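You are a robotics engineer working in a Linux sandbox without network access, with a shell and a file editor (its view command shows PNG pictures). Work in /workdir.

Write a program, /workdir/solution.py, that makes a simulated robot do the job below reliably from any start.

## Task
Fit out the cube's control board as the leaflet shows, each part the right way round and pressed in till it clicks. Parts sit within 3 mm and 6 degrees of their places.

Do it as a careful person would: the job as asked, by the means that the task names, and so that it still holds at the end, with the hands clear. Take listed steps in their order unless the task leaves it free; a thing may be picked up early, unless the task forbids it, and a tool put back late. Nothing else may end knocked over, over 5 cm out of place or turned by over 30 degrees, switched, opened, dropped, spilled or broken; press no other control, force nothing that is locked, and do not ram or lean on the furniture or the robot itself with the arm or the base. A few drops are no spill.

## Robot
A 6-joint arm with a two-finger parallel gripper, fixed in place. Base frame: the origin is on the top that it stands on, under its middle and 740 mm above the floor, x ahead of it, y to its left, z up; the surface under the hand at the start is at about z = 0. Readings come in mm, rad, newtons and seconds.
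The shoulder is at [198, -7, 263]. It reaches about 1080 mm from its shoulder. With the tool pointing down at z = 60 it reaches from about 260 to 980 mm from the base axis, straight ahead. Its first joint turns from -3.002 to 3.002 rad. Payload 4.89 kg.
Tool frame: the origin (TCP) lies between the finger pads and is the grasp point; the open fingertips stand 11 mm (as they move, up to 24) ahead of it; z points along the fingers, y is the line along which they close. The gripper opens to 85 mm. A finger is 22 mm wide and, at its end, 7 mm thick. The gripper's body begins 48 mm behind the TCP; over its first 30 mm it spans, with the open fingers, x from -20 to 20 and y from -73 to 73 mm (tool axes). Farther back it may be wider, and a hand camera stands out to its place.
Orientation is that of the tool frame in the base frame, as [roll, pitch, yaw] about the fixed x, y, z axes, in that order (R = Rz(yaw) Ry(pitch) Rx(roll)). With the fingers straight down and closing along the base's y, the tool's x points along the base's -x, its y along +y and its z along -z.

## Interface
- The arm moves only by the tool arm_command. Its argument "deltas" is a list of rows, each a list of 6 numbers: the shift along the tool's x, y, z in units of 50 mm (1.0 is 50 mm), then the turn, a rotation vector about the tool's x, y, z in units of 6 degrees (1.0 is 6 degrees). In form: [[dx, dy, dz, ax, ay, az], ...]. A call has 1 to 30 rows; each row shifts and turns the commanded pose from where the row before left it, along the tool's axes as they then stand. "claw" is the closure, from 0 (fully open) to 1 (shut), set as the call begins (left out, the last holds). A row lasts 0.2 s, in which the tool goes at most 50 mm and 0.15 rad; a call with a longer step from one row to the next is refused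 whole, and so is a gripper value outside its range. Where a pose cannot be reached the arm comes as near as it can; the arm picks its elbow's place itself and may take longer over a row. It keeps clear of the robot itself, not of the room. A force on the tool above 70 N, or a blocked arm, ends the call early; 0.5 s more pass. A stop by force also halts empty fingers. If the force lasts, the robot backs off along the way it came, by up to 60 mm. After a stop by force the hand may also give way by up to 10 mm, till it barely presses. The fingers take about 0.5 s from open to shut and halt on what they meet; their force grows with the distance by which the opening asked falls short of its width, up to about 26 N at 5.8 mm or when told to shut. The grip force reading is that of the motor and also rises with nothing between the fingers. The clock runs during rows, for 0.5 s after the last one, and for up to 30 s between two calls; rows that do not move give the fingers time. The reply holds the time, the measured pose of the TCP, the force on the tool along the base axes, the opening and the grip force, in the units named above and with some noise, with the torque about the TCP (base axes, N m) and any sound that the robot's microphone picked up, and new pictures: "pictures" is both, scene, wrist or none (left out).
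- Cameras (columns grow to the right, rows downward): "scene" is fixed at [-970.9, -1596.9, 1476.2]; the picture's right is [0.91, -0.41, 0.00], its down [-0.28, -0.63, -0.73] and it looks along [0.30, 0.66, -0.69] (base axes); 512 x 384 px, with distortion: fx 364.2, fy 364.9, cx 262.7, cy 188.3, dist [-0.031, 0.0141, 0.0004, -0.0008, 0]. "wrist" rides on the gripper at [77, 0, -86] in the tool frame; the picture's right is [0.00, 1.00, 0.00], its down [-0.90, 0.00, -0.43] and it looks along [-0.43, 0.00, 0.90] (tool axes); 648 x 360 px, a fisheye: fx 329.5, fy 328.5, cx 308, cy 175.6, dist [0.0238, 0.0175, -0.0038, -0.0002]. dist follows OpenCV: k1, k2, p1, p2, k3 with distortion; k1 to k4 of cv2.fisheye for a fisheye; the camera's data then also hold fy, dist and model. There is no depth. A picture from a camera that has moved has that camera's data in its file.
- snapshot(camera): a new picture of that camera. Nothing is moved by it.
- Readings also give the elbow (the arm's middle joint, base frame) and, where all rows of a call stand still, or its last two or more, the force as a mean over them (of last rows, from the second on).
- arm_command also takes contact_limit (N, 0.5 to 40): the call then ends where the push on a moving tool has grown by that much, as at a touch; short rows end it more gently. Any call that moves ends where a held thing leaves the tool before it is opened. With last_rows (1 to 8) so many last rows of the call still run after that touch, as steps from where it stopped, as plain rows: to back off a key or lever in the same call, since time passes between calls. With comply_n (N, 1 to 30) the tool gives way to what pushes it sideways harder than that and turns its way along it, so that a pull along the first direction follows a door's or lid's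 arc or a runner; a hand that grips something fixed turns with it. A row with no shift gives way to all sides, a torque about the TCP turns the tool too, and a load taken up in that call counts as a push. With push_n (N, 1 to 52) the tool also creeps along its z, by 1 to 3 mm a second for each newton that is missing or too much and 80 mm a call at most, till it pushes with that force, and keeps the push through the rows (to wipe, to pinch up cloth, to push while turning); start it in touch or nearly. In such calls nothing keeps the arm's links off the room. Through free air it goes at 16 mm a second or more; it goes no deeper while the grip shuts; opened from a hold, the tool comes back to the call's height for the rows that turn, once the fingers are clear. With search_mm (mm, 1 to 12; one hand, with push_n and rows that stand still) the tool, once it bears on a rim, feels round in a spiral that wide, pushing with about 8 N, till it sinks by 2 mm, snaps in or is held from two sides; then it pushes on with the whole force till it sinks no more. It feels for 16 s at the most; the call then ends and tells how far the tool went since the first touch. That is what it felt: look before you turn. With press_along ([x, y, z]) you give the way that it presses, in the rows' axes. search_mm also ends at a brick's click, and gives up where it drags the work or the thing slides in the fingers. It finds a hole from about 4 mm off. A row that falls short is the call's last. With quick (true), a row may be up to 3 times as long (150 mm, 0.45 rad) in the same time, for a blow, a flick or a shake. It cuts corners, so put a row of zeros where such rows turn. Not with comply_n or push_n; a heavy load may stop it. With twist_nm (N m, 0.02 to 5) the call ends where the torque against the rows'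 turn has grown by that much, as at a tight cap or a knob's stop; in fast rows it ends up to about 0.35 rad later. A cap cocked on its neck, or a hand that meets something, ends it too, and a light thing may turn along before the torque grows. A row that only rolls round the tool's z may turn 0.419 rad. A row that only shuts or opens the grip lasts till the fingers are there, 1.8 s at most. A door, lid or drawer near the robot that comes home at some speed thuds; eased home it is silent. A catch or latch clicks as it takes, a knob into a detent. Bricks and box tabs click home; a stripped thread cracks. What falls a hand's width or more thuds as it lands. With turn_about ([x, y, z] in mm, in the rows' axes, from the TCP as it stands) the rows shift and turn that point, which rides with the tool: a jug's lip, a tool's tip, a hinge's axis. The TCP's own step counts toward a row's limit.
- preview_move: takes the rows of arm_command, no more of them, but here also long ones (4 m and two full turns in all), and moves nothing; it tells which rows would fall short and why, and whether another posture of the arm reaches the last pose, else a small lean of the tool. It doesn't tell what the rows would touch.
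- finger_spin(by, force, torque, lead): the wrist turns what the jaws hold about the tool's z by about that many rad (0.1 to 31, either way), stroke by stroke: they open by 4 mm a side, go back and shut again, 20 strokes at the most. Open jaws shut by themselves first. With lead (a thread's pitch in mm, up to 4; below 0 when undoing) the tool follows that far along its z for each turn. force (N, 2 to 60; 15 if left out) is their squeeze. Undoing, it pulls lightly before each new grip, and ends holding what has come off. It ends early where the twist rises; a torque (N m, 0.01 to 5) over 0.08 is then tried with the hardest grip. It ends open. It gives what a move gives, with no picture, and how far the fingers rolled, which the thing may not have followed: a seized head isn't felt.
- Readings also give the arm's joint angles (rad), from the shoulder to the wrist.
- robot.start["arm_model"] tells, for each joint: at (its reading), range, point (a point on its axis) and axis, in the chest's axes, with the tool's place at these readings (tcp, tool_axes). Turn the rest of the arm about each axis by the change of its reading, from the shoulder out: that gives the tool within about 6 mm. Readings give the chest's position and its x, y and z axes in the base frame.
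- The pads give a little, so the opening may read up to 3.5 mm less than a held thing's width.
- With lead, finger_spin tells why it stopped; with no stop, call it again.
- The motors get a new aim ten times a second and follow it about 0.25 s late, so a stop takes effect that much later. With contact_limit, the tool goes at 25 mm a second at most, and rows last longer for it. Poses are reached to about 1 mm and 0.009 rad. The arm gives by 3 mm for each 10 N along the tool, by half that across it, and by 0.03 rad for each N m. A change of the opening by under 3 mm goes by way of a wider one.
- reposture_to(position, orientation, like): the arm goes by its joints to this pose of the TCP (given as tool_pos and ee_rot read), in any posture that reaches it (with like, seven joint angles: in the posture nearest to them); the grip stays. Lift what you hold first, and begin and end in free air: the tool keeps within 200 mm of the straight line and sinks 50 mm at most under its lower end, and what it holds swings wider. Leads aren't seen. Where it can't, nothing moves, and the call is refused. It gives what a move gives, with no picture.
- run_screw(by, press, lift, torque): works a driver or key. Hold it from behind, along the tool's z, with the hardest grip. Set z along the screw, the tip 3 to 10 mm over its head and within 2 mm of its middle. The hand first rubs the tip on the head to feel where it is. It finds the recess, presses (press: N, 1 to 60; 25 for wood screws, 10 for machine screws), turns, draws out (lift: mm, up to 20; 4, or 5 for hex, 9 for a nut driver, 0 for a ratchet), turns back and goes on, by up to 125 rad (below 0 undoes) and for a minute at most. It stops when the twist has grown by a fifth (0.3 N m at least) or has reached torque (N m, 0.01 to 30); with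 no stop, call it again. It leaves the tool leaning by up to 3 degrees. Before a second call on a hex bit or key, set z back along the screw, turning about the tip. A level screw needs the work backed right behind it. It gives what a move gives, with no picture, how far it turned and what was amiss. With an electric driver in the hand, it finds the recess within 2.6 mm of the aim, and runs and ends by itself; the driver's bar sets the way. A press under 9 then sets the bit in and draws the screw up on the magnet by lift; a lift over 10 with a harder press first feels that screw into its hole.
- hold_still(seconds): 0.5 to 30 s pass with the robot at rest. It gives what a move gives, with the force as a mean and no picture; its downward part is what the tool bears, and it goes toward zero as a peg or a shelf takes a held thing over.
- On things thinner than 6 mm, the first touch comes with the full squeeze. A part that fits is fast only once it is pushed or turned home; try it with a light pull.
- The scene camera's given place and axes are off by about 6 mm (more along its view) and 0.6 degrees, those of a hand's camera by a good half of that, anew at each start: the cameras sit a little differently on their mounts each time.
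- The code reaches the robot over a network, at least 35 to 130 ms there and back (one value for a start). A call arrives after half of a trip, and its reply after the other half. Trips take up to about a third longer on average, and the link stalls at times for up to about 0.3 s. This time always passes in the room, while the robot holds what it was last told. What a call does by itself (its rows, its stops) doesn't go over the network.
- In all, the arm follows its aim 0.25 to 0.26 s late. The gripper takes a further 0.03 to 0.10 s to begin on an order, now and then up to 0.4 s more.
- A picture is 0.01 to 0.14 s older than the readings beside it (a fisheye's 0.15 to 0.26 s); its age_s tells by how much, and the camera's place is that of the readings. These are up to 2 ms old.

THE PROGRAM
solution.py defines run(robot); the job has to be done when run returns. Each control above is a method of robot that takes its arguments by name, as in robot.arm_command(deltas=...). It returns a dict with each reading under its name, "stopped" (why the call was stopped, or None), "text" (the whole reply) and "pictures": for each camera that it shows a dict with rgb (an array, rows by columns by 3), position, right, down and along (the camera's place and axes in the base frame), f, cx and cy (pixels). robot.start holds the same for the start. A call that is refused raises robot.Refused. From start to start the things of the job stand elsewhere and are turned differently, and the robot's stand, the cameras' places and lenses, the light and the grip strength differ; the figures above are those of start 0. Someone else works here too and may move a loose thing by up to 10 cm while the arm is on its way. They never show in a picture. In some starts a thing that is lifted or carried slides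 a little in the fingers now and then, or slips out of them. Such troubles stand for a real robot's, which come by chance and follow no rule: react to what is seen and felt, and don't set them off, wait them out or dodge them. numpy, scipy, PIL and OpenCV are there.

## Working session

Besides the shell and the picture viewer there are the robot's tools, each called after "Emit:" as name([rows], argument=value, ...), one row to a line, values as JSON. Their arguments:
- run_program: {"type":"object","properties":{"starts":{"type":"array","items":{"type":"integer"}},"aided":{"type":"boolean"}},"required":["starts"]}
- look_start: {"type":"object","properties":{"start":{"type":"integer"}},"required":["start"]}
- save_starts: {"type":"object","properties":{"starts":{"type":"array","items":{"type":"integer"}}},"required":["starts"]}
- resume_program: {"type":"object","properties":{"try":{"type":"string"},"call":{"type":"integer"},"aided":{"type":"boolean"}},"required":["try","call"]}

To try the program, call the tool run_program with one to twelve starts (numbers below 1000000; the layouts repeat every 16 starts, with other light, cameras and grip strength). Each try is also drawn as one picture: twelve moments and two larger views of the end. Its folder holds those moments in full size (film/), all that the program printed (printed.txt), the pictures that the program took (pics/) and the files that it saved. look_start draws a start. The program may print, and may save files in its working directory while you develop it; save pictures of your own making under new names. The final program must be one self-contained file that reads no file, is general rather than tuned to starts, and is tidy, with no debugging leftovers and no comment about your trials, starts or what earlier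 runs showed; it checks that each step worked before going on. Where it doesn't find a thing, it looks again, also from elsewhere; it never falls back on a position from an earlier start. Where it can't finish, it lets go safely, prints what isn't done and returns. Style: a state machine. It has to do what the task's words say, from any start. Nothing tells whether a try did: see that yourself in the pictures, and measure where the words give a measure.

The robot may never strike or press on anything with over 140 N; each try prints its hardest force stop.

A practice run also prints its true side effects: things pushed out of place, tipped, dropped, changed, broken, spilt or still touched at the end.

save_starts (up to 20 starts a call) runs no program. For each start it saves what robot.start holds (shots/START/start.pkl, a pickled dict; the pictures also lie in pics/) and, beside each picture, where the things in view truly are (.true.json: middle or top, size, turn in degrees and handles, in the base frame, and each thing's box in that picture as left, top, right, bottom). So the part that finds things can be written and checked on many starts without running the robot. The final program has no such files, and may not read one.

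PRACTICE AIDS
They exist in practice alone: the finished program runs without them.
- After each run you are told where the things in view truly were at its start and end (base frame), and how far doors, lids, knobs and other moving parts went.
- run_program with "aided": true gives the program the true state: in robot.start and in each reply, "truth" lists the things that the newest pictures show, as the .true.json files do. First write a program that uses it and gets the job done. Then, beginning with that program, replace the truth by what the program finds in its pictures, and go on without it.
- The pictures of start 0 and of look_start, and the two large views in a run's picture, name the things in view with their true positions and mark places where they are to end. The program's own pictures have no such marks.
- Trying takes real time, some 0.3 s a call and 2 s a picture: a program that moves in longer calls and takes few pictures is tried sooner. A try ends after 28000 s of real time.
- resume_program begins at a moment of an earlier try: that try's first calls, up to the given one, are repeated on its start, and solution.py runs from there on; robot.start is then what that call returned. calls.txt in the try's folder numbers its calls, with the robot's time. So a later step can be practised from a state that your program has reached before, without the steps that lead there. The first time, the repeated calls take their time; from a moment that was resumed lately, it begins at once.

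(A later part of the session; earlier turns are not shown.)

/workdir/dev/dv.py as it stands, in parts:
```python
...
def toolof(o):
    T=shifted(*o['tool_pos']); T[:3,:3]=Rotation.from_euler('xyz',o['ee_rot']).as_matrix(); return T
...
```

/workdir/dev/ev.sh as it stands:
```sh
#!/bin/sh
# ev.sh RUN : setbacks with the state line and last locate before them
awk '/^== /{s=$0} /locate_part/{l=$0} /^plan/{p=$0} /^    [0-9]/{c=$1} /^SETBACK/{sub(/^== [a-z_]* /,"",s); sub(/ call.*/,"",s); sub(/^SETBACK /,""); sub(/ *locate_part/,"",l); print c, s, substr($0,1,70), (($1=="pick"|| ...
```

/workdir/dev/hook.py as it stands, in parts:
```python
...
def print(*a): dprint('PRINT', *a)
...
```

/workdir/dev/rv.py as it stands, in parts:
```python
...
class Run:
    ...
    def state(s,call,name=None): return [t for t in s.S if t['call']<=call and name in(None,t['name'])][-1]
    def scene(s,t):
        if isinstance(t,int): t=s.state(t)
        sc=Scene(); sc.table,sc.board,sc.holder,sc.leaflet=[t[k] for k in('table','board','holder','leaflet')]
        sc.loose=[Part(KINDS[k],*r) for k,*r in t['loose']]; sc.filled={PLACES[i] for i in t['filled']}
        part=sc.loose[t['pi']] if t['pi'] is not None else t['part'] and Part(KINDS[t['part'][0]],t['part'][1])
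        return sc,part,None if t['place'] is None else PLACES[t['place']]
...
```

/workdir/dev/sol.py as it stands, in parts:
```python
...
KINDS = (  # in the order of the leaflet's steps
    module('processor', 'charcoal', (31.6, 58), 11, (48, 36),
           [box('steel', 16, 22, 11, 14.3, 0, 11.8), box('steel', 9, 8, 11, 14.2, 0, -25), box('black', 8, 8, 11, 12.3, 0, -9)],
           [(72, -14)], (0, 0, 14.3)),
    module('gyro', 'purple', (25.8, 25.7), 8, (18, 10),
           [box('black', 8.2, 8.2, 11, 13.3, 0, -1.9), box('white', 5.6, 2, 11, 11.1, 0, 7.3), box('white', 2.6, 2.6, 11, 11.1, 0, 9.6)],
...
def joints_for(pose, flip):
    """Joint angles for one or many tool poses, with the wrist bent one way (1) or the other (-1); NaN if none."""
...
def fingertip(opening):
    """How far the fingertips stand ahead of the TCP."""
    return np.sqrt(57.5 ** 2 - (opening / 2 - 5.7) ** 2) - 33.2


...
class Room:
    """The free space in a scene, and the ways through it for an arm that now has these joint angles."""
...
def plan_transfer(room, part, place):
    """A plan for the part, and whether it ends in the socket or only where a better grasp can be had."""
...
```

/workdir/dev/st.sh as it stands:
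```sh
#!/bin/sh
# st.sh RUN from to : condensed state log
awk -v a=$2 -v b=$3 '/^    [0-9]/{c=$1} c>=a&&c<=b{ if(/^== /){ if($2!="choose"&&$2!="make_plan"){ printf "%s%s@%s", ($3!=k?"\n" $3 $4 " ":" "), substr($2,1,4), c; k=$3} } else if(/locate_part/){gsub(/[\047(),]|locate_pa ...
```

```bash
cd /workdir; for r in 4 10; do echo "#### $r"; grep -c 'STRESS' runs/027_start$r/dev.txt; sh dev/ev.sh 027_start$r | grep -v STRESS | cut -c1-170; grep -c plan_nudge runs/027_start$r/dev.txt; done; echo; sh dev/ev.sh 027_start15| cut -c1-170; echo; sh dev/ev.sh 027_start3 | cut -c1-130 | head -40
```

```text
#### 4
28
113 (3, 'display') pick the fingers did not get down beside the part  ([652.2, 317.9, 7.5], -177.3, 'tilt', 180, 'q', 0.71, 4)
170 (4, 'radio') carry stopped in row 9: the held thing left the tool; the commanded po 
288 (7, 'driver') pick the fingers did not get down beside the part  ([451.4, 349.2, 33.6], 3.5, 'tilt', 45, 'q', 0.21, 4)
372 (9, 'fuse') look the fuse is not where it was seen  ([408.1, 272.6, 25.8], 137.2, 'tilt', 89, 'q', -0.02, 1)
434 (10, 'fuse') look the fuse is not where it was seen  ([572.1, 299.4, 25.8], -98.8, 'tilt', 89, 'q', -0.62, 1)
454 (10, 'fuse') look the fuse is not where it was seen  ([558.6, 312.5, 25.8], 120.9, 'tilt', 89, 'q', 0.0, 1)
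464 (10, 'fuse') look the fuse is not where it was seen  ([509.2, 310.2, 25.8], 105.2, 'tilt', 89, 'q', -0.76, 1)
515 (11, 'green block') carry stopped in row 21: the held thing left the tool; the commanded p 
523 (11, 'green block') lift the part has left the fingers 
524 (11, 'green block') recover stopped in row 2: the held thing left the tool; the commanded  
533 (11, 'green block') carry stopped in row 19: the held thing left the tool; the commanded p 
8
#### 10
34
101 (2, 'regulator') pick the fingers did not close on the part  ([383.5, -600.5, 11.1], -33.8, 'tilt', 0, 'q', 0.68, 2)
109 (2, 'regulator') pick the fingers did not close on the part  ([385.0, -601.3, 11.1], -33.8, 'tilt', 0, 'q', 0.69, 3)
117 (2, 'regulator') pick the fingers did not close on the part  ([384.3, -601.0, 11.1], -33.9, 'tilt', 0, 'q', 0.69, 3)
209 (4, 'radio') set_down there is no free way 
327 (7, 'driver') search no driver is to be seen 
495 (10, 'fuse') look the fuse is not where it was seen  ([317.4, -355.3, 33.8], 85.0, 'tilt', 89, 'q', -0.04, 1)
502 (10, 'fuse') pick the fingers did not get down beside the part  ([316.3, -342.5, 33.7], -81.5, 'tilt', 53, 'q', 0.23, 4)
511 (10, 'fuse') pick the fingers did not close on the part  ([316.2, -343.3, 33.7], -84.6, 'tilt', 50, 'q', 0.26, 4)
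543 (10, 'fuse') look the fuse is not where it was seen  ([363.4, -317.4, 27.0], 91.6, 'tilt', 3, 'q', 0.13, 3)
544 (10, 'fuse') look the fuse is not where it was seen  ([363.6, -317.3, 25.8], 77.3, 'tilt', 89, 'q', -0.17, 1)
545 (10, 'fuse') look the fuse is not where it was seen  ([363.6, -317.2, 25.8], 77.3, 'tilt', 89, 'q', -0.17, 1)
546 (10, 'fuse') look the fuse is not where it was seen  ([363.7, -316.8, 25.8], 77.7, 'tilt', 89, 'q', -0.17, 1)
547 (10, 'fuse') look the fuse is not where it was seen  ([363.4, -316.7, 25.8], 75.6, 'tilt', 89, 'q', -0.15, 1)
5

212 (10, 'fuse') release the fuse does not stand in its socket 

31 (0, 'processor') press the processor does not click home 
476 (10, 'fuse') look there is no free way to a place to look from  ([551.4, -90.4, 2.1], 0.1, 'tilt', 86, 'q', 0.74, 2)
476 (10, 'fuse') look there is no free way to a place to look from  ([551.4, -90.4, 2.1], 0.1, 'tilt', 86, 'q', 0.74, 2)
476 (10, 'fuse') look there is no free way to a place to look from  ([551.4, -90.4, 2.1], 0.1, 'tilt', 86, 'q', 0.74, 2)
476 (10, 'fuse') look there is no free way to a place to look from  ([551.4, -90.4, 2.1], 0.1, 'tilt', 86, 'q', 0.74, 2)
476 (10, 'fuse') look there is no free way to a place to look from  ([551.4, -90.4, 2.1], 0.1, 'tilt', 86, 'q', 0.74, 2)
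476 (10, 'fuse') look there is no free way to a place to look from  ([551.4, -90.4, 2.1], 0.1, 'tilt', 86, 'q', 0.74, 2)
476 (10, 'fuse') look there is no free way to a place to look from  ([551.4, -90.4, 2.1], 0.1, 'tilt', 86, 'q', 0.74, 2)
476 (10, 'fuse') look there is no free way to a place to look from  ([551.4, -90.4, 2.1], 0.1, 'tilt', 86, 'q', 0.74, 2)
476 (10, 'fuse') look there is no free way to a place to look from  ([551.4, -90.4, 2.1], 0.1, 'tilt', 86, 'q', 0.74, 2)
476 (10, 'fuse') look there is no free way to a place to look from  ([551.4, -90.4, 2.1], 0.1, 'tilt', 86, 'q', 0.74, 2)
476 (10, 'fuse') look there is no free way to a place to look from  ([551.4, -90.4, 2.1], 0.1, 'tilt', 86, 'q', 0.74, 2)
476 (10, 'fuse') look there is no free way to a place to look from  ([551.4, -90.4, 2.1], 0.1, 'tilt', 86, 'q', 0.74, 2)
618 (17, 'knob') pick there is no free way  ([-118.6, -288.1, 7.9], -18.6, 'tilt', 0, 'q', 0.52, 1)
618 (17, 'knob') look there is no free way to a place to look from  ([-118.6, -288.1, 7.9], -18.6, 'tilt', 0, 'q', 0.52, 1)
620 (17, 'knob') pick there is no free way  ([-119.0, -288.4, 7.9], -18.7, 'tilt', 0, 'q', 0.55, 2)
620 (17, 'knob') look there is no free way to a place to look from  ([-119.0, -288.4, 7.9], -18.7, 'tilt', 0, 'q', 0.55, 2)
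622 (17, 'knob') pick there is no free way  ([-119.0, -288.2, 7.9], -9.8, 'tilt', 0, 'q', 0.54, 2)
622 (17, 'knob') look there is no free way to a place to look from  ([-119.0, -288.2, 7.9], -9.8, 'tilt', 0, 'q', 0.54, 2)
638 (17, 'knob') look the arm fell short of a pose  ([-119.0, -288.3, 7.9], -9.3, 'tilt', 0, 'q', 0.53, 2)
639 (17, 'knob') look the arm fell short of a pose  ([-119.0, -288.3, 7.9], -9.3, 'tilt', 0, 'q', 0.53, 2)
640 (17, 'knob') look the arm fell short of a pose  ([-119.0, -288.3, 7.9], -9.3, 'tilt', 0, 'q', 0.53, 2)
640 (17, 'knob') look there is no free way to a place to look from  ([-119.0, -288.3, 7.9], -9.3, 'tilt', 0, 'q', 0.53, 2)
640 (17, 'knob') look there is no free way to a place to look from  ([-119.0, -288.3, 7.9], -9.3, 'tilt', 0, 'q', 0.53, 2)
640 (18, 'knob') look there is no free way to a place to look from  ([-119.0, -288.3, 7.9], -9.3, 'tilt', 0, 'q', 0.53, 2)
640 (18, 'knob') look there is no free way to a place to look from  ([-119.0, -288.3, 7.9], -9.3, 'tilt', 0, 'q', 0.53, 2)
640 (18, 'knob') look there is no free way to a place to look from  ([-119.0, -288.3, 7.9], -9.3, 'tilt', 0, 'q', 0.53, 2)
640 (18, 'knob') look there is no free way to a place to look from  ([-119.0, -288.3, 7.9], -9.3, 'tilt', 0, 'q', 0.53, 2)
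640 (18, 'knob') look there is no free way to a place to look from  ([-119.0, -288.3, 7.9], -9.3, 'tilt', 0, 'q', 0.53, 2)
640 (18, 'knob') look there is no free way to a place to look from  ([-119.0, -288.3, 7.9], -9.3, 'tilt', 0, 'q', 0.53, 2)
640 (18, 'knob') look there is no free way to a place to look from  ([-119.0, -288.3, 7.9], -9.3, 'tilt', 0, 'q', 0.53, 2)
640 (18, 'knob') look there is no free way to a place to look from  ([-119.0, -288.3, 7.9], -9.3, 'tilt', 0, 'q', 0.53, 2)
640 (18, 'knob') look there is no free way to a place to look from  ([-119.0, -288.3, 7.9], -9.3, 'tilt', 0, 'q', 0.53, 2)
640 (18, 'knob') look there is no free way to a place to look from  ([-119.0, -288.3, 7.9], -9.3, 'tilt', 0, 'q', 0.53, 2)
640 (18, 'knob') look there is no free way to a place to look from  ([-119.0, -288.3, 7.9], -9.3, 'tilt', 0, 'q', 0.53, 2)
640 (18, 'knob') look there is no free way to a place to look from  ([-119.0, -288.3, 7.9], -9.3, 'tilt', 0, 'q', 0.53, 2)
640 (3, 'display') look there is no free way to a place to look from  ([-119.0, -288.3, 7.9], -9.3, 'tilt', 0, 'q', 0.53, 2)
640 (3, 'display') look there is no free way to a place to look from  ([-119.0, -288.3, 7.9], -9.3, 'tilt', 0, 'q', 0.53, 2)
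640 (3, 'display') look there is no free way to a place to look from  ([-119.0, -288.3, 7.9], -9.3, 'tilt', 0, 'q', 0.53, 2)
640 (3, 'display') look there is no free way to a place to look from  ([-119.0, -288.3, 7.9], -9.3, 'tilt', 0, 'q', 0.53, 2)
```

```bash
cd /workdir; cat src/30_body.py; cat dev/rv.py
```

```text
# ------------------------------------------------------------------------------- the robot's body

SHOULDER = np.array([60., 0., 263.])
UPPER_ARM, FOREARM, SIDESTEP, WRIST, HAND = 425., 392., 134., 100., 242.
JOINT_LOW = np.array([-2.4, -1.0, .25, -1.12, -2.75, -3.0])
JOINT_HIGH = np.array([2.4, 1.9, 2.83, 4.73, 2.75, 3.0])
CAMERA = shifted(77, 0, -86) @ turned('y', -25.5) @ turned('z', 90)
PLATE = box('black', 266, 345, 68, 100, 17, -39.5)
MAST_PLACE, MAST_RADIUS = np.array([-85., -168.]), 30
STAND = Shape(PLATE, rod('black', 225, 0, 68), rod('black', 2 * MAST_RADIUS, 100, 1200, *MAST_PLACE))
MAST_CENTRES = np.array([(*MAST_PLACE, z) for z in range(100, 700, 25)])


def arm_points(joints):
    """Elbow, forearm's end and wrist, and the axes of the last three joints, for one or many postures."""
    base, shoulder, elbow, first, second, _ = np.moveaxis(np.asarray(joints), -1, 0)[..., None]
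    ahead = np.cos(base) * (1, 0, 0) + np.sin(base) * (0, 1, 0)
    side = np.cos(base) * (0, 1, 0) - np.sin(base) * (1, 0, 0)
    at_elbow = SHOULDER + UPPER_ARM * (np.sin(shoulder) * ahead + np.cos(shoulder) * UP)
    at_end = at_elbow + FOREARM * (np.sin(shoulder + elbow) * ahead + np.cos(shoulder + elbow) * UP)
    pitch = shoulder + elbow - first
    back = np.sin(pitch) * UP - np.cos(pitch) * ahead
    along = np.cos(second) * side - np.sin(second) * (np.sin(pitch) * ahead + np.cos(pitch) * UP)
    return at_elbow, at_end, at_end + SIDESTEP * side - WRIST * back, side, back, along


def tool_pose(joints):
    _, _, wrist, _, back, along = arm_points(joints)
    roll = np.asarray(joints)[..., 5:]
    x = np.cos(roll) * back + np.sin(roll) * np.cross(along, back)
    pose = np.zeros(roll.shape[:-1] + (4, 4))
    pose[..., :3, :] = np.stack([x, np.cross(along, x), along, wrist + HAND * along], -1)
    pose[..., 3, 3] = 1
    return pose


def joints_for(pose, flip):
    """Joint angles for one or many tool poses, with the wrist bent one way (1) or the other (-1); NaN if none."""
    along, x = pose[..., :3, 2], pose[..., :3, 0]
    wrist = pose[..., :3, 3] - HAND * along - SHOULDER
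    with np.errstate(invalid='ignore', divide='ignore'):
        base = np.arctan2(wrist[..., 1], wrist[..., 0]) - np.arcsin(SIDESTEP / length(wrist[..., :2]))
        ahead = np.stack([np.cos(base), np.sin(base), 0 * base], -1)
        second = flip * np.arccos(along[..., 1] * ahead[..., 0] - along[..., 0] * ahead[..., 1])
        pitch = np.arctan2(-flip * (along * ahead).sum(-1), -flip * along[..., 2])
        out, height = (wrist * ahead).sum(-1) - WRIST * np.cos(pitch), wrist[..., 2] + WRIST * np.sin(pitch)
        elbow = np.arccos((out ** 2 + height ** 2 - UPPER_ARM ** 2 - FOREARM ** 2) / (2 * UPPER_ARM * FOREARM))
        shoulder = np.arctan2(out, height) - np.arctan2(FOREARM * np.sin(elbow), UPPER_ARM + FOREARM * np.cos(elbow))
        first = (shoulder + elbow - pitch + 1.9 - .6 * flip) % (2 * np.pi) - 1.9 + .6 * flip
    back = np.sin(pitch)[..., None] * UP - np.cos(pitch)[..., None] * ahead
    roll = np.arctan2(-(back * pose[..., :3, 1]).sum(-1), (back * x).sum(-1))
    return np.stack([base, shoulder, elbow, first, second, roll], -1)


def within_range(joints):
    """Whether the joints are within their ranges and the wrist is away from its straight position."""
    return ((joints > JOINT_LOW) & (joints < JOINT_HIGH)).all(-1) & (abs(joints[..., 4]) > .35)


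def posture_for(pose):
    joints = joints_for(pose, 1)
    return joints if within_range(joints) else joints_for(pose, -1)


# The links as rows of balls: base column, shoulder, upper arm, elbow, forearm and three wrist links.
LINKS = ([72] * 4, [72] * 2, [58] * 9, [66] * 2, [68, 62, 50] + [46] * 6, [52] * 3, [54] * 3, [50] * 4)
LINK_RADII = np.concatenate(LINKS).astype(float)
LINK_INDEX = np.repeat(np.arange(len(LINKS)), [len(link) for link in LINKS])


def link_centres(joints):
    elbow, end, wrist, side, back, along = arm_points(joints)
    shoulder = np.broadcast_to(SHOULDER, side.shape)
    spans = ((shoulder - 140 * UP, shoulder + 10 * UP), (shoulder + 80 * side, shoulder + 150 * side),
             (shoulder + 138 * side, elbow + 138 * side), (elbow + 150 * side, elbow + 75 * side),
             (elbow + 7 * side, end + 7 * side), (end - 12 * side, end + 90 * side),
             (end + SIDESTEP * side + 24 * back, wrist - 15 * back), (wrist - 20 * along, wrist + 100 * along))
    return np.concatenate([np.linspace(a, b, len(link), axis=-2) for (a, b), link in zip(spans, LINKS)], -2)


def fingertip(opening):
    """How far the fingertips stand ahead of the TCP."""
    return np.sqrt(57.5 ** 2 - (opening / 2 - 5.7) ** 2) - 33.2


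def finger_solids(opening):
    """Pads, their brackets and the linkage of both fingers, in the tool frame."""
    tip, half = fingertip(opening), opening / 2
    pieces = [(11, half, half + 7.5, tip - 37.5, tip), (7.5, half + 7, half + 13, tip - 30, tip - 5.5),
              (7.5, half + 7, half + 16, tip - 40, tip - 9), (13.5, half + 1, half + 20, tip - 52, tip - 36),
              (19.5, half + 1, half + 15, tip - 56, tip - 38)]
    for share in (0, .33, .67, 1):
        y, z = half + 25.5 + share * (30 - .85 * half), tip - 51 - share * (13 + tip + .5 * half)
        pieces.append((13.5, y - 7, y + 6.5, z - 9, z + 6))
        y, z = half + 7.5 + share * (5.7 - half), tip - 52 - share * (22 + tip)
        pieces.append((19.5, y - 7, y + 7, z - 7, z + 7))
    return [box('black', 2 * x, outer - inner, bottom, top, 0, side * (inner + outer) / 2)
            for x, inner, outer, bottom, top in pieces for side in (1, -1)]


PALM = (box('black', 76, 86, -140, -76), box('black', 20, 54, -130, -78, -44), box('black', 66, 36, -122, -80, 64))


@functools.lru_cache(maxsize=None)
def hand_balls(opening):
    """Points all over the hand, in the tool frame, each with the room that it is to be given."""
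    fingers = finger_solids(opening)
    points = np.vstack([surface_points(solid, 4.5) for solid in fingers[:6]]
                       + [surface_points(solid, 14) for solid in fingers[6:] + list(PALM)])
    return points, np.clip((fingertip(opening) - 12 - points[:, 2]) / 14, 0, 6)


@functools.lru_cache(maxsize=None)
def hand_outline(opening):
    """Fewer points of the hand, for the way through free air."""
    fingers = finger_solids(opening)
    return np.vstack([surface_points(solid, 30) for solid in fingers[:2] + fingers[6:12] + fingers[18:20] + list(PALM)])


def self_gaps(joints, hand):
    """The least room between the robot's own pieces, for each posture with its points of the hand."""
    def between(points, radii, links):
        balls = centres[:, links]
        squares = (points ** 2).sum(-1)[..., None] + (balls ** 2).sum(-1)[:, None] - 2 * points @ balls.swapaxes(1, 2)
        return ((np.sqrt(abs(squares)) - LINK_RADII[links]).min(-1) - radii).min(-1)

    centres, moving, wrist = link_centres(joints), LINK_INDEX >= 1, LINK_INDEX >= 5
    return np.min([(STAND.gaps(centres[:, moving]) - LINK_RADII[moving]).min(-1), STAND.gaps(hand).min(-1),
                   between(centres[:, wrist], LINK_RADII[wrist], LINK_INDEX <= 2), between(hand, 0, LINK_INDEX <= 4)], 0)
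from dv import *
class Run:
    def __init__(s,name):
        s.dir=(glob.glob(f'/workdir/runs/{name}') or glob.glob(f'/workdir/runs/{name}*'))[0]; s.L=pickle.load(open(s.dir+'/log.pkl','rb')); s.S=pickle.load(open(s.dir+'/states.pkl','rb')); s.lens=s.S[-1]['lens']
    def pic(s,i):
        o=s.L[i]; d=o['pictures']['wrist']; return Picture(dict(d,rgb=cv2.imdecode(d['png'],1)),s.lens,toolof(o),np.delete(o['joint angles'],2),o['grip_width'])
    def state(s,call,name=None): return [t for t in s.S if t['call']<=call and name in(None,t['name'])][-1]
    def scene(s,t):
        if isinstance(t,int): t=s.state(t)
        sc=Scene(); sc.table,sc.board,sc.holder,sc.leaflet=[t[k] for k in('table','board','holder','leaflet')]
        sc.loose=[Part(KINDS[k],*r) for k,*r in t['loose']]; sc.filled={PLACES[i] for i in t['filled']}
        part=sc.loose[t['pi']] if t['pi'] is not None else t['part'] and Part(KINDS[t['part'][0]],t['part'][1])
        return sc,part,None if t['place'] is None else PLACES[t['place']]
    def pics(s,*names):
        """(state, next state, call) for each picture taken in such states"""
        return [(a,b,i) for a,b in zip(s.S,s.S[1:]) if a['name'] in names for i in range(a['call']+1,b['call']+1) if 'wrist' in s.L[i]['pictures']]
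    def truth(s,i,kind,near):
        T=[t for t in s.L[i].get('truth',[]) if NAMES.get(t['name']) is kind and length(np.array(t['centre'])-near)<25]
        return T and (T[0]['centre'],T[0]['yaw'],T[0]['tilt'])
def crop(p,shape,pose,size=160,text='',r=8,edges=True):
    q=Patch(p,apply(pose,shape.middle),shape.radius+r,(shape.radius+r)/size*2)
    return overlay(shape,pose if edges else shifted(0,0,-9999),q,size,text)
```

View /workdir/runs/027_start3/film.png

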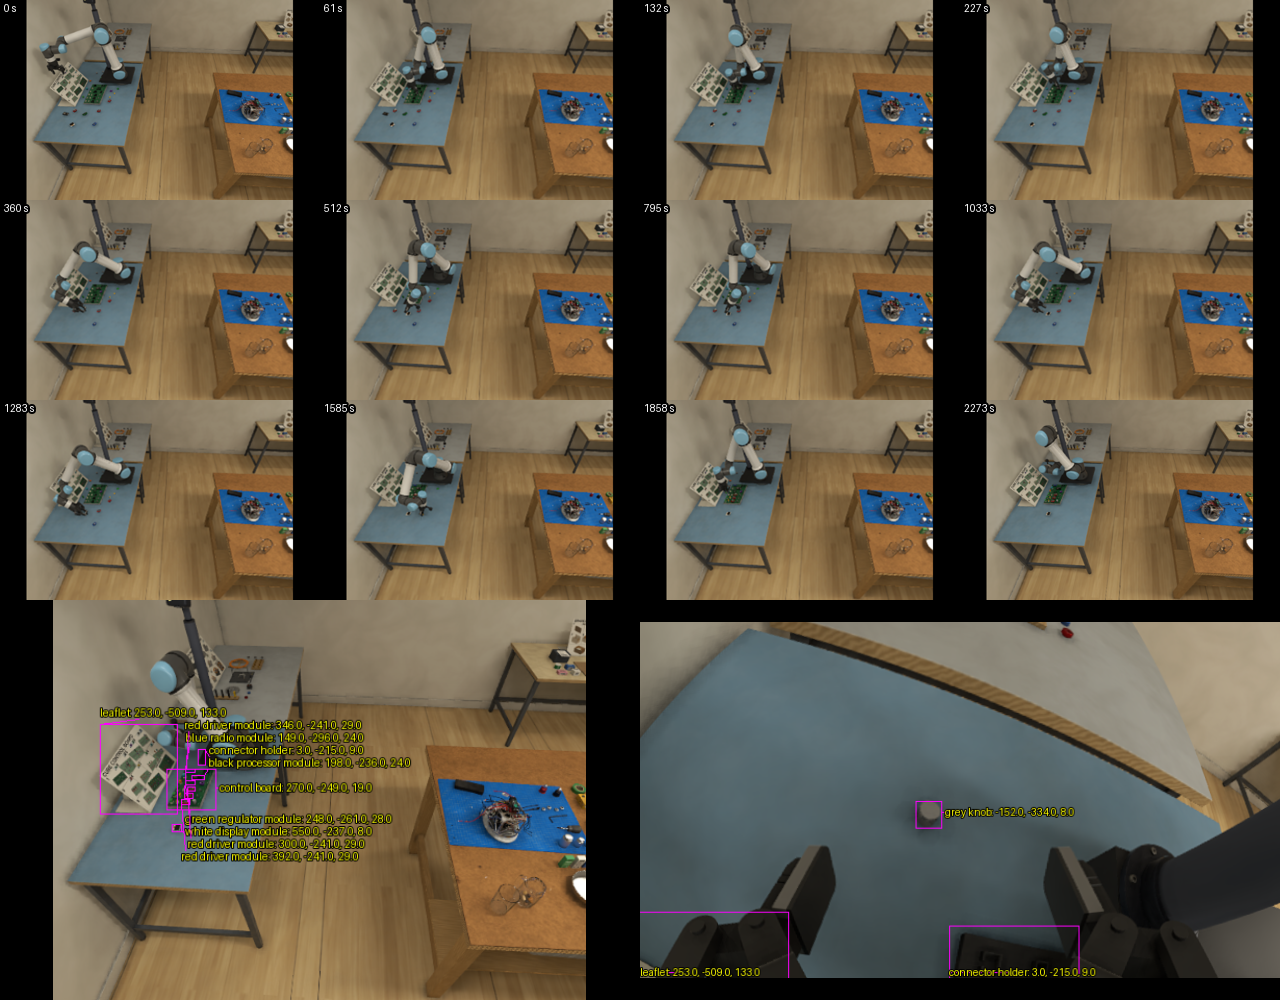

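```bash
cd /workdir; awk '/^    [0-9]/{c=$1} c>=84&&c<=104' runs/027_start10/dev.txt | cut -c1-170; echo ...;  awk '/^    [0-9]/{c=$1} c>=203&&c<=212' runs/027_start10/dev.txt | cut -c1-170; cd dev; cat t_see.py | head -20; python t_see.py 2 1 027_start10:94,97
```

```text
    84 351.2 3  [277.9, -419.9, 75.3] [-0.7, -0.1, 0.3] w 0.0    
PRINT The gyro is in.
== choose (1, 'gyro') call 84 cpu 125
== look (2, 'regulator') call 84 cpu 125
    85 354.2 11  [378.3, -156.9, 80.1] [0.05, 0.61, -0.11] w 85.4 PIC   
   locate_part ([384.0, -164.0, 11.1], -124.2, 'tilt', 0, 'q', 0.7, 1)
== make_plan (2, 'regulator') call 85 cpu 127
plan direct 0.8 flip 1 lean 0.0 0.0 w 45.7 h 2.5 open 59.7 52.7 way 3 3
== pick (2, 'regulator') call 85 cpu 127
    86 358.5 11  [384.6, -161.9, 74.6] [0.02, 0.21, -0.37] w 60.2 PIC   
   locate_part ([384.1, -164.1, 11.1], -124.2, 'tilt', 0, 'q', 0.68, 2)
    87 363.5 10 L6 [384.2, -162.2, 27.7] [0.1, -0.6, 0.1] w 60.2    
    88 364.9 4 L3 [383.0, -165.5, 25.7] [0.3, 0.2, -1.0] w 60.2    
    89 366.3 2  [383.0, -165.4, 25.7] [-0.29, -0.06, 0.17] w 45.9    
== lift (2, 'regulator') call 89 cpu 129
    90 367.7 4  [384.8, -163.1, 74.8] [-0.4, -0.4, -0.5] w 45.9    
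== carry (2, 'regulator') call 90 cpu 129
    91 372.8 19  [348.3, -488.5, 78.6] [0.4, 0.2, 1.1] w 45.9    
    92 373.8 2  [345.7, -446.5, 77.9] [-0.7, 0.3, 0.0] w 59.6    
    93 374.6 1  [345.6, -447.4, 92.5] [1.0, 0.8, 0.3] w 59.6    
    94 376.1 2  [345.7, -447.3, 92.5] [-0.06, 0.14, 0.16] w 0.0    
SETBACK carry STRESS drop
PRINT carry: STRESS drop
== recover (2, 'regulator') call 94 cpu 130
    95 377.1 2  [345.7, -447.3, 92.5] [0.05, 0.1, -0.03] w 0.0    
== choose (2, 'regulator') call 95 cpu 130
== search (2, 'regulator') call 95 cpu 130
    96 379.1 6  [338.1, -401.0, 136.8] [-0.01, 0.22, 0.1] w 85.4 PIC   
   track_board [-0.5, -0.1, 0.0, 0.0, 0.0, -0.1]
== choose (2, 'regulator') call 96 cpu 131
== look (2, 'regulator') call 96 cpu 131
    97 383.6 11  [379.0, -591.4, 78.0] [-0.02, 0.13, -0.2] w 85.4 PIC   
   locate_part ([383.1, -600.5, 11.1], -33.6, 'tilt', 0, 'q', 0.68, 1)
== make_plan (2, 'regulator') call 97 cpu 133
plan direct 1.9 flip 1 lean 0.0 0.0 w 27.8 h 8.5 open 41.8 34.8 way 3 3
== pick (2, 'regulator') call 97 cpu 135
    98 389.0 8  [384.0, -599.8, 83.5] [-0.14, 0.04, 0.1] w 42.3 PIC   
   locate_part ([383.5, -600.5, 11.1], -33.8, 'tilt', 0, 'q', 0.68, 2)
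    99 394.0 10 L6 [383.5, -601.2, 36.2] [0.0, 0.2, -0.1] w 42.3    
    100 395.4 4 L3 [384.5, -600.7, 32.7] [-0.8, 0.1, 0.3] w 42.3    
    101 397.2 2  [384.9, -601.4, 36.4] [-0.11, 0.47, 6.83] w 11.8    
SETBACK pick the fingers did not close on the part
PRINT pick: the fingers did not close on the part
== recover (2, 'regulator') call 101 cpu 137
    102 399.0 2  [384.8, -601.3, 36.4] [-0.15, 0.08, -0.01] w 18.0    
    103 400.6 4  [382.8, -601.2, 81.5] [0.4, 0.2, 0.2] w 18.0    
== choose (2, 'regulator') call 103 cpu 137
== look (2, 'regulator') call 103 cpu 137
    104 401.9 3  [390.0, -590.2, 76.2] [0.29, 0.13, -0.13] w 85.2 PIC   
   locate_part ([384.9, -601.4, 11.1], -33.9, 'tilt', 0, 'q', 0.69, 1)
== look (2, 'regulator') call 104 cpu 139
...
    203 821.3 28  [65.8, -577.1, 86.7] [0.7, 0.3, 0.0] w 54.1    
    204 824.9 15  [58.1, -576.3, 74.7] [0.29, -0.3, -0.22] w 54.1 PIC   
   locate_part ([71.1, -569.9, 7.2], -149.9, 'tilt', 180, 'q', 0.74, 2)
    205 829.4 10 L6 [60.7, -576.9, 24.9] [0.4, -0.5, -0.3] w 54.1    
    206 832.0 10 L2 [57.0, -577.4, 21.0] [0.3, 0.4, -0.8] w 54.1    
    207 832.9 1  [57.1, -577.4, 21.0] [-0.4, -0.3, -0.8] w 54.1    
    208 834.1 2  [56.8, -577.5, 22.0] [-1.11, -0.59, 2.34] w 39.6    
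== lift (4, 'radio') call 208 cpu 311
    209 835.5 4  [59.3, -576.2, 72.6] [0.1, -0.4, -1.2] w 39.6    
== set_down (4, 'radio') call 209 cpu 311
SETBACK set_down there is no free way
PRINT set_down: there is no free way
== recover (4, 'radio') call 209 cpu 314
    210 839.4 2  [59.2, -576.2, 72.6] [-0.2, 0.06, 0.03] w 39.6    
== set_down (4, 'radio') call 210 cpu 314
    211 844.6 19  [-17.7, -662.4, 73.9] [0.3, -0.1, -0.1] w 39.6    
    212 847.0 9 L6 [-18.6, -665.7, 30.0] [0.1, 0.6, 0.5] w 39.6    
from rv import *
# t_see.py run:call[,call] ... -> whole pictures
ims=[]
for a in sys.argv[3:]:
    r,cs=a.split(':'); R=Run(r)
    for c in cs.split(','):
        im=gam(R.pic(int(c)).data['rgb']); cv2.putText(im,f'{r}:{c}',(2,14),0,.5,(0,0,255)); ims.append(im)
show(ims,int(sys.argv[1]),float(sys.argv[2]))Traceback (most recent call last):
  File "/workdir/dev/t_see.py", line 7, in <module>
    im=gam(R.pic(int(c)).data['rgb']); cv2.putText(im,f'{r}:{c}',(2,14),0,.5,(0,0,255)); ims.append(im)
           ~~~~~^^^^^^^^
  File "/workdir/dev/rv.py", line 6, in pic
    o=s.L[i]; d=o['pictures']['wrist']; return Picture(dict(d,rgb=cv2.imdecode(d['png'],1)),s.lens,toolof(o),np.delete(o['joint angles'],2),o['grip_width'])
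                ~~~~~~~~~~~~~^^^^^^^^^
KeyError: 'wrist'
```

```bash
cd /workdir/dev; python t_see.py 2 1 027_start10:97,98; cat src 2>/dev/null; python - <<'EOF'
from rv import *
R=Run('027_start10')
for c in (97,105,113,121):
    t=R.state(c+1,'make_plan'); sc,part,place=R.scene(t); p,_=plan_transfer(Room(sc,t['joints'],part),part,place); print(c,p.cost,p.grasp.cost,p.grasp.tool.round(2)[:3].tolist(),p.grasp.height,p.grasp.width, fingertip(p.grasp.width))
EOF
```

```text
97 1.9381754686895092 1.573300600289124 [[0.0, 1.0, 0.0, 0.0], [1.0, 0.0, 0.0, 0.0], [0.0, 0.0, -1.0, 32.21]] 8.5 27.8 23.712300955065942
105 1.9440734558103414 1.573300600289124 [[0.0, 1.0, 0.0, 0.0], [1.0, 0.0, 0.0, 0.0], [0.0, 0.0, -1.0, 32.21]] 8.5 27.8 23.712300955065942
113 1.935359031881735 1.573300600289124 [[0.0, 1.0, 0.0, 0.0], [1.0, 0.0, 0.0, 0.0], [0.0, 0.0, -1.0, 32.21]] 8.5 27.8 23.712300955065942
121 1.9345635970166635 1.573300600289124 [[0.0, 1.0, 0.0, 0.0], [1.0, 0.0, 0.0, 0.0], [0.0, 0.0, -1.0, 32.21]] 8.5 27.8 23.712300955065942
```

View /workdir/pics/a.png

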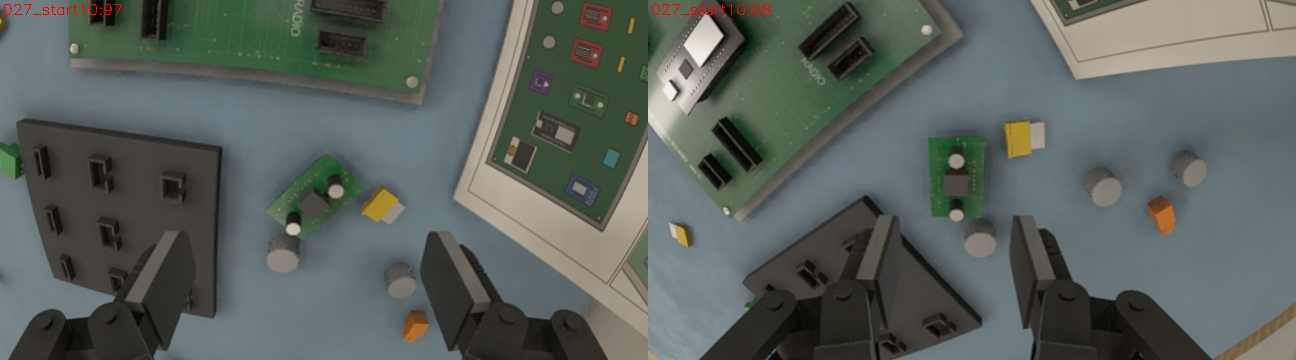

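```bash
cd /workdir; sh dev/st.sh 027_start10 488 620 | cut -c1-3000; echo;  sh dev/st.sh 027_start10 290 340 | cut -c1-1500
```

```text
 !carry STRESS drop!
(10,'fuse') reco@492 sear@493 look@494 { [317.4 -355.3 33.8] 85.0 89 q -0.04 1} !look the fuse is not where it was seen! reco@495 look@495 { [322.9 -340.6 25.8] -95.9 89 q 0.14 1} look@496 { [316.4 -342.3 33.5] -79.9 54 q 0.16 2} look@497 { [316.3 -342.5 33.6] -81.7 53 q 0.15 3} <direct 3.0 35.0/18.0> pick@498 { [316.3 -342.5 33.7] -81.5 53 q 0.23 4} !pick the fingers did not get down besi! reco@502 look@503 { [315.5 -336.8 33.8] -90.6 89 q 0.12 1} look@504 { [316.9 -339.6 32.0] -54.6 78 q 0.27 2} look@505 { [316.1 -343.3 33.6] -84.9 50 q 0.22 3} <direct 2.8 26.0/25.0> pick@507 { [316.2 -343.3 33.7] -84.6 50 q 0.26 4} !pick the fingers did not close on the ! reco@511 look@513 { [315.3 -337.2 33.8] -91.0 89 q 0.05 1} look@514 { [316.2 -339.6 31.9] -65.7 78 q 0.27 2} look@515 { [315.4 -342.4 33.4] -89.4 56 q 0.22 3} <direct 3.2 30.0/25.0> nudg@517 push37,0 look@522 { [321.2 -346.4 18.7] -145.8 86 q 0.49 1} look@523 { [322.0 -339.4 29.7] -144.6 86 q 0.48 2} look@524 { [322.0 -339.4 29.6] -144.5 85 q 0.42 3} <NONE  /> nudg@525 push-62,0 look@531 { [317.8 -339.2 26.7] -146.4 86 q 0.65 1} look@532 { [319.7 -339.3 30.8] -143.8 103 q 0.53 2} look@533 { [319.8 -339.3 30.7] -143.8 102 q 0.52 3} <NONE  /> nudg@534 push48,0 look@539 { [364.8 -325.5 25.8] 87.8 89 q 0.11 1} look@540 { [363.3 -316.9 27.2] 91.2 5 q 0.11 2} look@541 { [363.4 -317.4 27.0] 91.6 3 q 0.13 3} !look the fuse is not where it was seen! reco@543 look@543 { [363.6 -317.3 25.8] 77.3 89 q -0.17 1} !look the fuse is not where it was seen! reco@544 look@544 { [363.6 -317.2 25.8] 77.3 89 q -0.17 1} !look the fuse is not where it was seen! reco@545 look@545 { [363.7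 -316.8 25.8] 77.7 89 q -0.17 1} !look the fuse is not where it was seen! reco@546 look@546 { [363.4 -316.7 25.8] 75.6 89 q -0.15 1} !look the fuse is not where it was seen! reco@547
(11,'green look@547 { [94.3 -741.2 6.9] 52.0 90 q 0.78 1} <STAGE 3.4 45.0/45.0> pick@548 { [94.2 -741.1 6.9] 51.5 90 q 0.66 2} lift@553 set_@554 look@560 { [109.8 -490.1 12.0] 149.5 0 q 0.63 1} <direct 0.7 0.0/0.0> pick@561 { [109.8 -490.2 12.0] 149.8 0 q 0.67 2} lift@565 carr@566 !carry STRESS drop! reco@572 sear@573 look@574 { [182.4 -611.0 6.9] 73.7 90 q 0.62 1} look@575 { [182.3 -611.0 6.9] 73.5 90 q 0.68 2} look@576 { [182.3 -610.9 6.9] 73.4 90 q 0.72 3} <STAGE 6.3 40.0/50.0> pick@577 { [182.2 -610.9 6.9] 73.3 90 q 0.59 4} lift@582 set_@583 look@588 { [111.9 -491.2 12.0] -149.9 0 q 0.65 1} <direct 0.8 0.0/0.0> pick@589 { [111.8 -491.4 12.0] -150.4 0 q 0.67 2} lift@593 carr@594 inse@596 rele@598
(12,'green look@600 { [72.8 -684.2 12.0] -51.6 0 q 0.71 1} <direct 0.8 0.0/0.0> pick@601 { [72.9 -684.2 12.0] -51.8 0 q 0.72 2} lift@605 carr@606 !carry STRESS drop! reco@610 sear@611 look@612 { [437.4 -289.5 6.9] -153.7 90 q 0.45 1} <STAGE 9.2 10.0/10.0> pick@613 { [437.5 -289.5 6.9] -153.7 90 q 0.46 2} lift@617 set_@618


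(6,'driver') lift@292 carr@293 inse@295 rele@297
(7,'driver') sear@299 sear@300 sear@301 sear@303 sear@305 sear@308 sear@310 sear@312 sear@314 sear@316 sear@318 sear@320 sear@321 sear@324 sear@327 !search no driver is to be seen! reco@327 sear@327 sear@328 sear@329 sear@331 sear@332 sear@333 sear@334 sear@336 sear@337 sear@339
```

```bash
cd /workdir; awk '/^    [0-9]/{c=$1} c>=622&&c<=640' runs/027_start3/dev.txt | grep -v '^PRINT\|choose\|recover' | head -48 | cut -c1-330; cd dev; python - <<'EOF'
from rv import *
R=Run('027_start3')
for c in (618,622,636,637,638,639,640): print(c,R.L[c]['joint angles'], joints_for(toolof(R.L[c]),np.sign(R.L[c]['joint angles'][5])).round(2))
EOF
```

```text
    622 2168.6 30  [-9.4, -350.0, 121.3] [-0.11, -0.25, 0.02] w 85.1 PIC   
   locate_part ([-119.0, -288.2, 7.9], -9.8, 'tilt', 0, 'q', 0.54, 2)
== make_plan (17, 'knob') call 622 cpu 510
plan direct 6.8 flip -1 lean 45.0 45.0 w 18.2 h 2.5 open 32.2 25.2 way 3 3
== pick (17, 'knob') call 622 cpu 517
SETBACK pick there is no free way
== look (17, 'knob') call 622 cpu 517
SETBACK look there is no free way to a place to look from
== look (17, 'knob') call 622 cpu 518
    623 2184.3 30  [-13.8, -308.0, 137.8] [-0.03, 0.05, 0.09] w 85.1 PIC   
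   locate_part ([-118.8, -288.0, 7.9], -14.9, 'tilt', 0, 'q', 0.53, 1)
== look (17, 'knob') call 623 cpu 519
    624 2191.3 29  [-9.8, -350.4, 120.6] [-0.13, -0.17, 0.2] w 85.1 PIC   
   locate_part ([-119.0, -288.3, 7.9], -9.3, 'tilt', 0, 'q', 0.53, 2)
== make_plan (17, 'knob') call 624 cpu 520
plan direct 6.8 flip -1 lean 45.0 45.0 w 18.2 h 2.5 open 32.2 25.2 way 3 3
== nudge (17, 'knob') call 624 cpu 526
   plan_nudge [-47.49475547 -39.8528318    0.        ]
    625 2210.0 28  [200.0, -270.9, 274.8] [0.2, 0.0, 0.6] w 0.0    
    626 2216.2 28  [408.8, -190.7, 427.3] [0.2, -0.4, -0.7] w 0.0    
    627 2222.4 28  [483.5, -368.2, 363.5] [0.7, 0.6, -0.3] w 0.0    
    628 2228.6 28  [444.1, -309.0, 168.1] [0.0, 0.8, -0.1] w 0.0    
    629 2233.8 22  [-96.8, -279.3, 83.2] [-0.7, -0.6, -0.4] w 0.0    
    630 2236.6 11 L6 [-96.3, -279.8, 29.7] [0.0, 0.9, 0.2] w 0.0    
    631 2242.8 28 L2.5 [-136.0, -315.0, 29.6] [0.3, 1.0, 0.2] w 0.0    
    632 2244.3 5 L2.5 [-144.3, -320.2, 30.9] [-0.3, 0.8, 0.9] w 0.0    
    633 2246.5 8  [-96.2, -280.7, 31.2] [0.3, -0.7, 0.4] w 0.0    
    634 2247.8 4  [-95.9, -279.2, 83.3] [-0.2, 0.6, 0.3] w 0.0    
== look (17, 'knob') call 634 cpu 532
    635 2254.2 28  [460.3, -339.7, 259.6] [0.2, -0.8, -0.2] w 85.2    
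    636 2260.4 28  [433.8, -180.1, 448.1] [-0.2, -0.7, 0.0] w 85.2    
    637 2266.6 28  [151.2, -274.4, 267.0] [0.6, 0.2, 0.3] w 85.2    
    638 2271.2 22  [-46.7, -342.2, 139.6] [-0.7, -0.5, 0.2] w 85.2 PIC   ["row 20 (row 20: the arm would meet the robot's body; short by 5.0 mm and 0.017 rad)"]
SETBACK look the arm fell short of a pose
== look (17, 'knob') call 638 cpu 532
    639 2272.1 3  [-46.9, -342.2, 139.6] [-0.1, -0.3, 0.2] w 85.2 PIC   ["row 1 (row 1: the arm would meet the robot's body; short by 5.0 mm and 0.035 rad)"]
SETBACK look the arm fell short of a pose
== look (17, 'knob') call 639 cpu 532
    640 2273.0 3  [-46.9, -342.2, 139.7] [-0.3, 0.5, 0.9] w 85.2 PIC   ["row 1 (row 1: the arm would meet the robot's body; short by 5.0 mm and 0.035 rad)"]
SETBACK look the arm fell short of a pose
== look (17, 'knob') call 640 cpu 532
SETBACK look there is no free way to a place to look from
== look (17, 'knob') call 640 cpu 532
SETBACK look there is no free way to a place to look from
== look (18, 'knob') call 640 cpu 532
SETBACK look there is no free way to a place to look from
== look (18, 'knob') call 640 cpu 532
SETBACK look there is no free way to a place to look from
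618 [-1.806, 0.18, 0.0, 2.337, 2.105, 2.157, 0.414] [-1.81  0.18  2.34  2.1   2.16  0.41]
622 [-1.71, 0.291, 0.0, 2.56, 2.974, 2.26, 2.779] [-1.71  0.29  2.56  2.97  2.26  2.78]
636 [-1.384, 0.016, 0.0, 1.894, 0.407, 0.6, -2.506] [-1.38  0.02  1.89  0.41  0.6  -2.51]
637 [-1.557, -0.12, 0.0, 2.117, 1.48, 1.765, -2.292] [-1.56 -0.12  2.12  1.48  1.76 -2.29]
638 [-1.67, 0.485, 0.0, 2.571, 3.22, 2.59, -2.131] [-1.67  0.49  2.57  3.22  2.59 -2.13]
639 [-1.67, 0.487, 0.0, 2.571, 3.224, 2.592, -2.135] [-1.67  0.49  2.57  3.22  2.59 -2.13]
640 [-1.67, 0.487, 0.0, 2.571, 3.224, 2.592, -2.135] [-1.67  0.49  2.57  3.22  2.59 -2.13]
```

```bash
cd /workdir; sh dev/st.sh 027_start3 60 135 | cut -c1-1500
```

```text
(1,'gyro') rele@61
(2,'regulator') look@63 { [553.0 -272.9 11.1] 45.5 0 q 0.71 1} <direct 1.4 0.0/0.0> pick@64 { [552.8 -272.6 11.1] 45.5 0 q 0.64 2} lift@68 carr@69 inse@71 rele@73
(3,'display') look@75 { [685.9 -347.9 7.5] 139.5 0 q 0.73 1} <STAGE 4.8 35.0/47.0> pick@76 { [685.8 -348.0 7.5] 139.4 0 q 0.74 2} lift@82 set_@83 look@88 { [550.0 -238.0 7.5] 1.2 0 q 0.78 1} <STAGE 2.8 35.0/47.0> pick@89 { [549.9 -238.1 7.5] 1.2 0 q 0.77 2} lift@93 set_@94 look@100 { [549.4 -238.5 7.5] -0.1 0 q 0.78 1} <STAGE 2.8 35.0/47.0> pick@101 { [549.6 -238.6 7.5] -0.4 0 q 0.77 2} lift@105 set_@106 look@112 { [549.5 -237.5 7.5] 1.1 0 q 0.79 1} <STAGE 2.8 35.0/47.0> pick@113 { [549.4 -237.6 7.5] 1.2 0 q 0.78 2} lift@117 set_@118 look@124 { [549.9 -239.2 7.5] -0.3 0 q 0.79 1} <STAGE 2.8 35.0/47.0> pick@125 { [550.0 -239.4 7.5] -0.4 0 q 0.77 2} lift@129 set_@130
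```

```bash
cd /workdir/dev; python - <<'EOF'
from rv import *
R=Run('027_start3')
seen={}
for i,o in enumerate(R.L):
    for t in o.get('truth',[]):
        if any(w in t['name'] for w in ('knob','fuse','holder')):
            k=(t['name'],)+tuple(np.round(np.array(t['centre'])/12).astype(int))
            seen.setdefault(k,[t['centre'],[]])[1].append(i)
for k,(c,l) in sorted(seen.items()):
    if c[2]<24: print(k[0],c,len(l),l[0],l[-1])
t=R.S[-1]; print(t['table'].round(2)); print([(KINDS[k].name,p[:3,3].round()) for k,p,*_ in t['loose']])
print(R.L[0]['pictures']['scene']['position'], [ (j['range']) for j in R.L[0]['arm_model']['joints']] if 'joints' in R.L[0]['arm_model'] else R.L[0]['arm_model'])
EOF
```

```text
connector holder [3.0, -215.0, 9.0] 121 9 640
grey knob [-152.0, -334.0, 8.0] 9 632 640
grey knob [-149.0, -327.0, 8.0] 1 631 631
grey knob [-119.0, -288.0, 8.0] 59 3 630
grey knob [-91.0, -358.0, 8.0] 65 13 607
yellow fuse [-142.0, -190.0, 2.0] 63 3 637
yellow fuse [248.0, -45.0, 2.0] 117 0 450
yellow fuse [307.0, -88.0, 2.0] 93 0 416
yellow fuse [550.0, -90.0, 2.0] 10 454 463
yellow fuse [550.0, -90.0, 9.0] 1 453 453
yellow fuse [552.0, -89.0, 3.0] 1 464 464
yellow fuse [570.0, -91.0, 2.0] 10 421 430
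yellow fuse [570.0, -90.0, 10.0] 1 420 420
[[  -1.   -0.    0.  250.]
 [   0.   -1.    0. -250.]
 [   0.    0.    1.    0.]
 [   0.    0.    0.    1.]]
[('processor', array([ 527., -646.,   13.])), ('fuse', array([-148., -198.,    1.])), ('display', array([ 400., -435.,   15.])), ('display', array([ 550., -237.,    0.])), ('display', array([ 550., -238.,    0.])), ('knob', array([-112., -644.,    9.])), ('knob', array([-157., -320.,   -0.]))]
[1587.6  567.4 1382. ] {'at': [-1.28701, 0.17261, 0.0, 1.63921, 1.812, 1.5708, -1.28701], 'range': [[-2.96706, 2.96706], [-1.65806, 1.95477], [0.0, 0.0], [0.03491, 2.86234], [-1.15192, 4.76475], [-2.96706, 2.96706], [-3.05433, 3.05433]], 'point': [[60.0, 0.0, 0.0], [192.5, 38.6, 0.0], [192.5, 38.6, 0.0], [87.2, -68.1, 418.7], [193.7, -433.5, 325.2], [315.7, -398.0, 325.2], [343.7, -494.0, 225.2]], 'axis': [[0.0, 0.0, 1.0], [0.96, 0.28, 0.0], [0.0, 0.0, 0.0], [0.96, 0.28, 0.0], [-0.96, -0.28, 0.0], [-0.28, 0.96, -0.0002], [0.0001, -0.0002, -1.0]], 'slides': [False, False, False, False, False, False, False], 'tcp': [343.7, -494.0, 83.2], 'tool_axes': [[-1.0, 0.0, -0.0001], [0.0, 1.0, -0.0002], [0.0001, -0.0002, -1.0]]}
```

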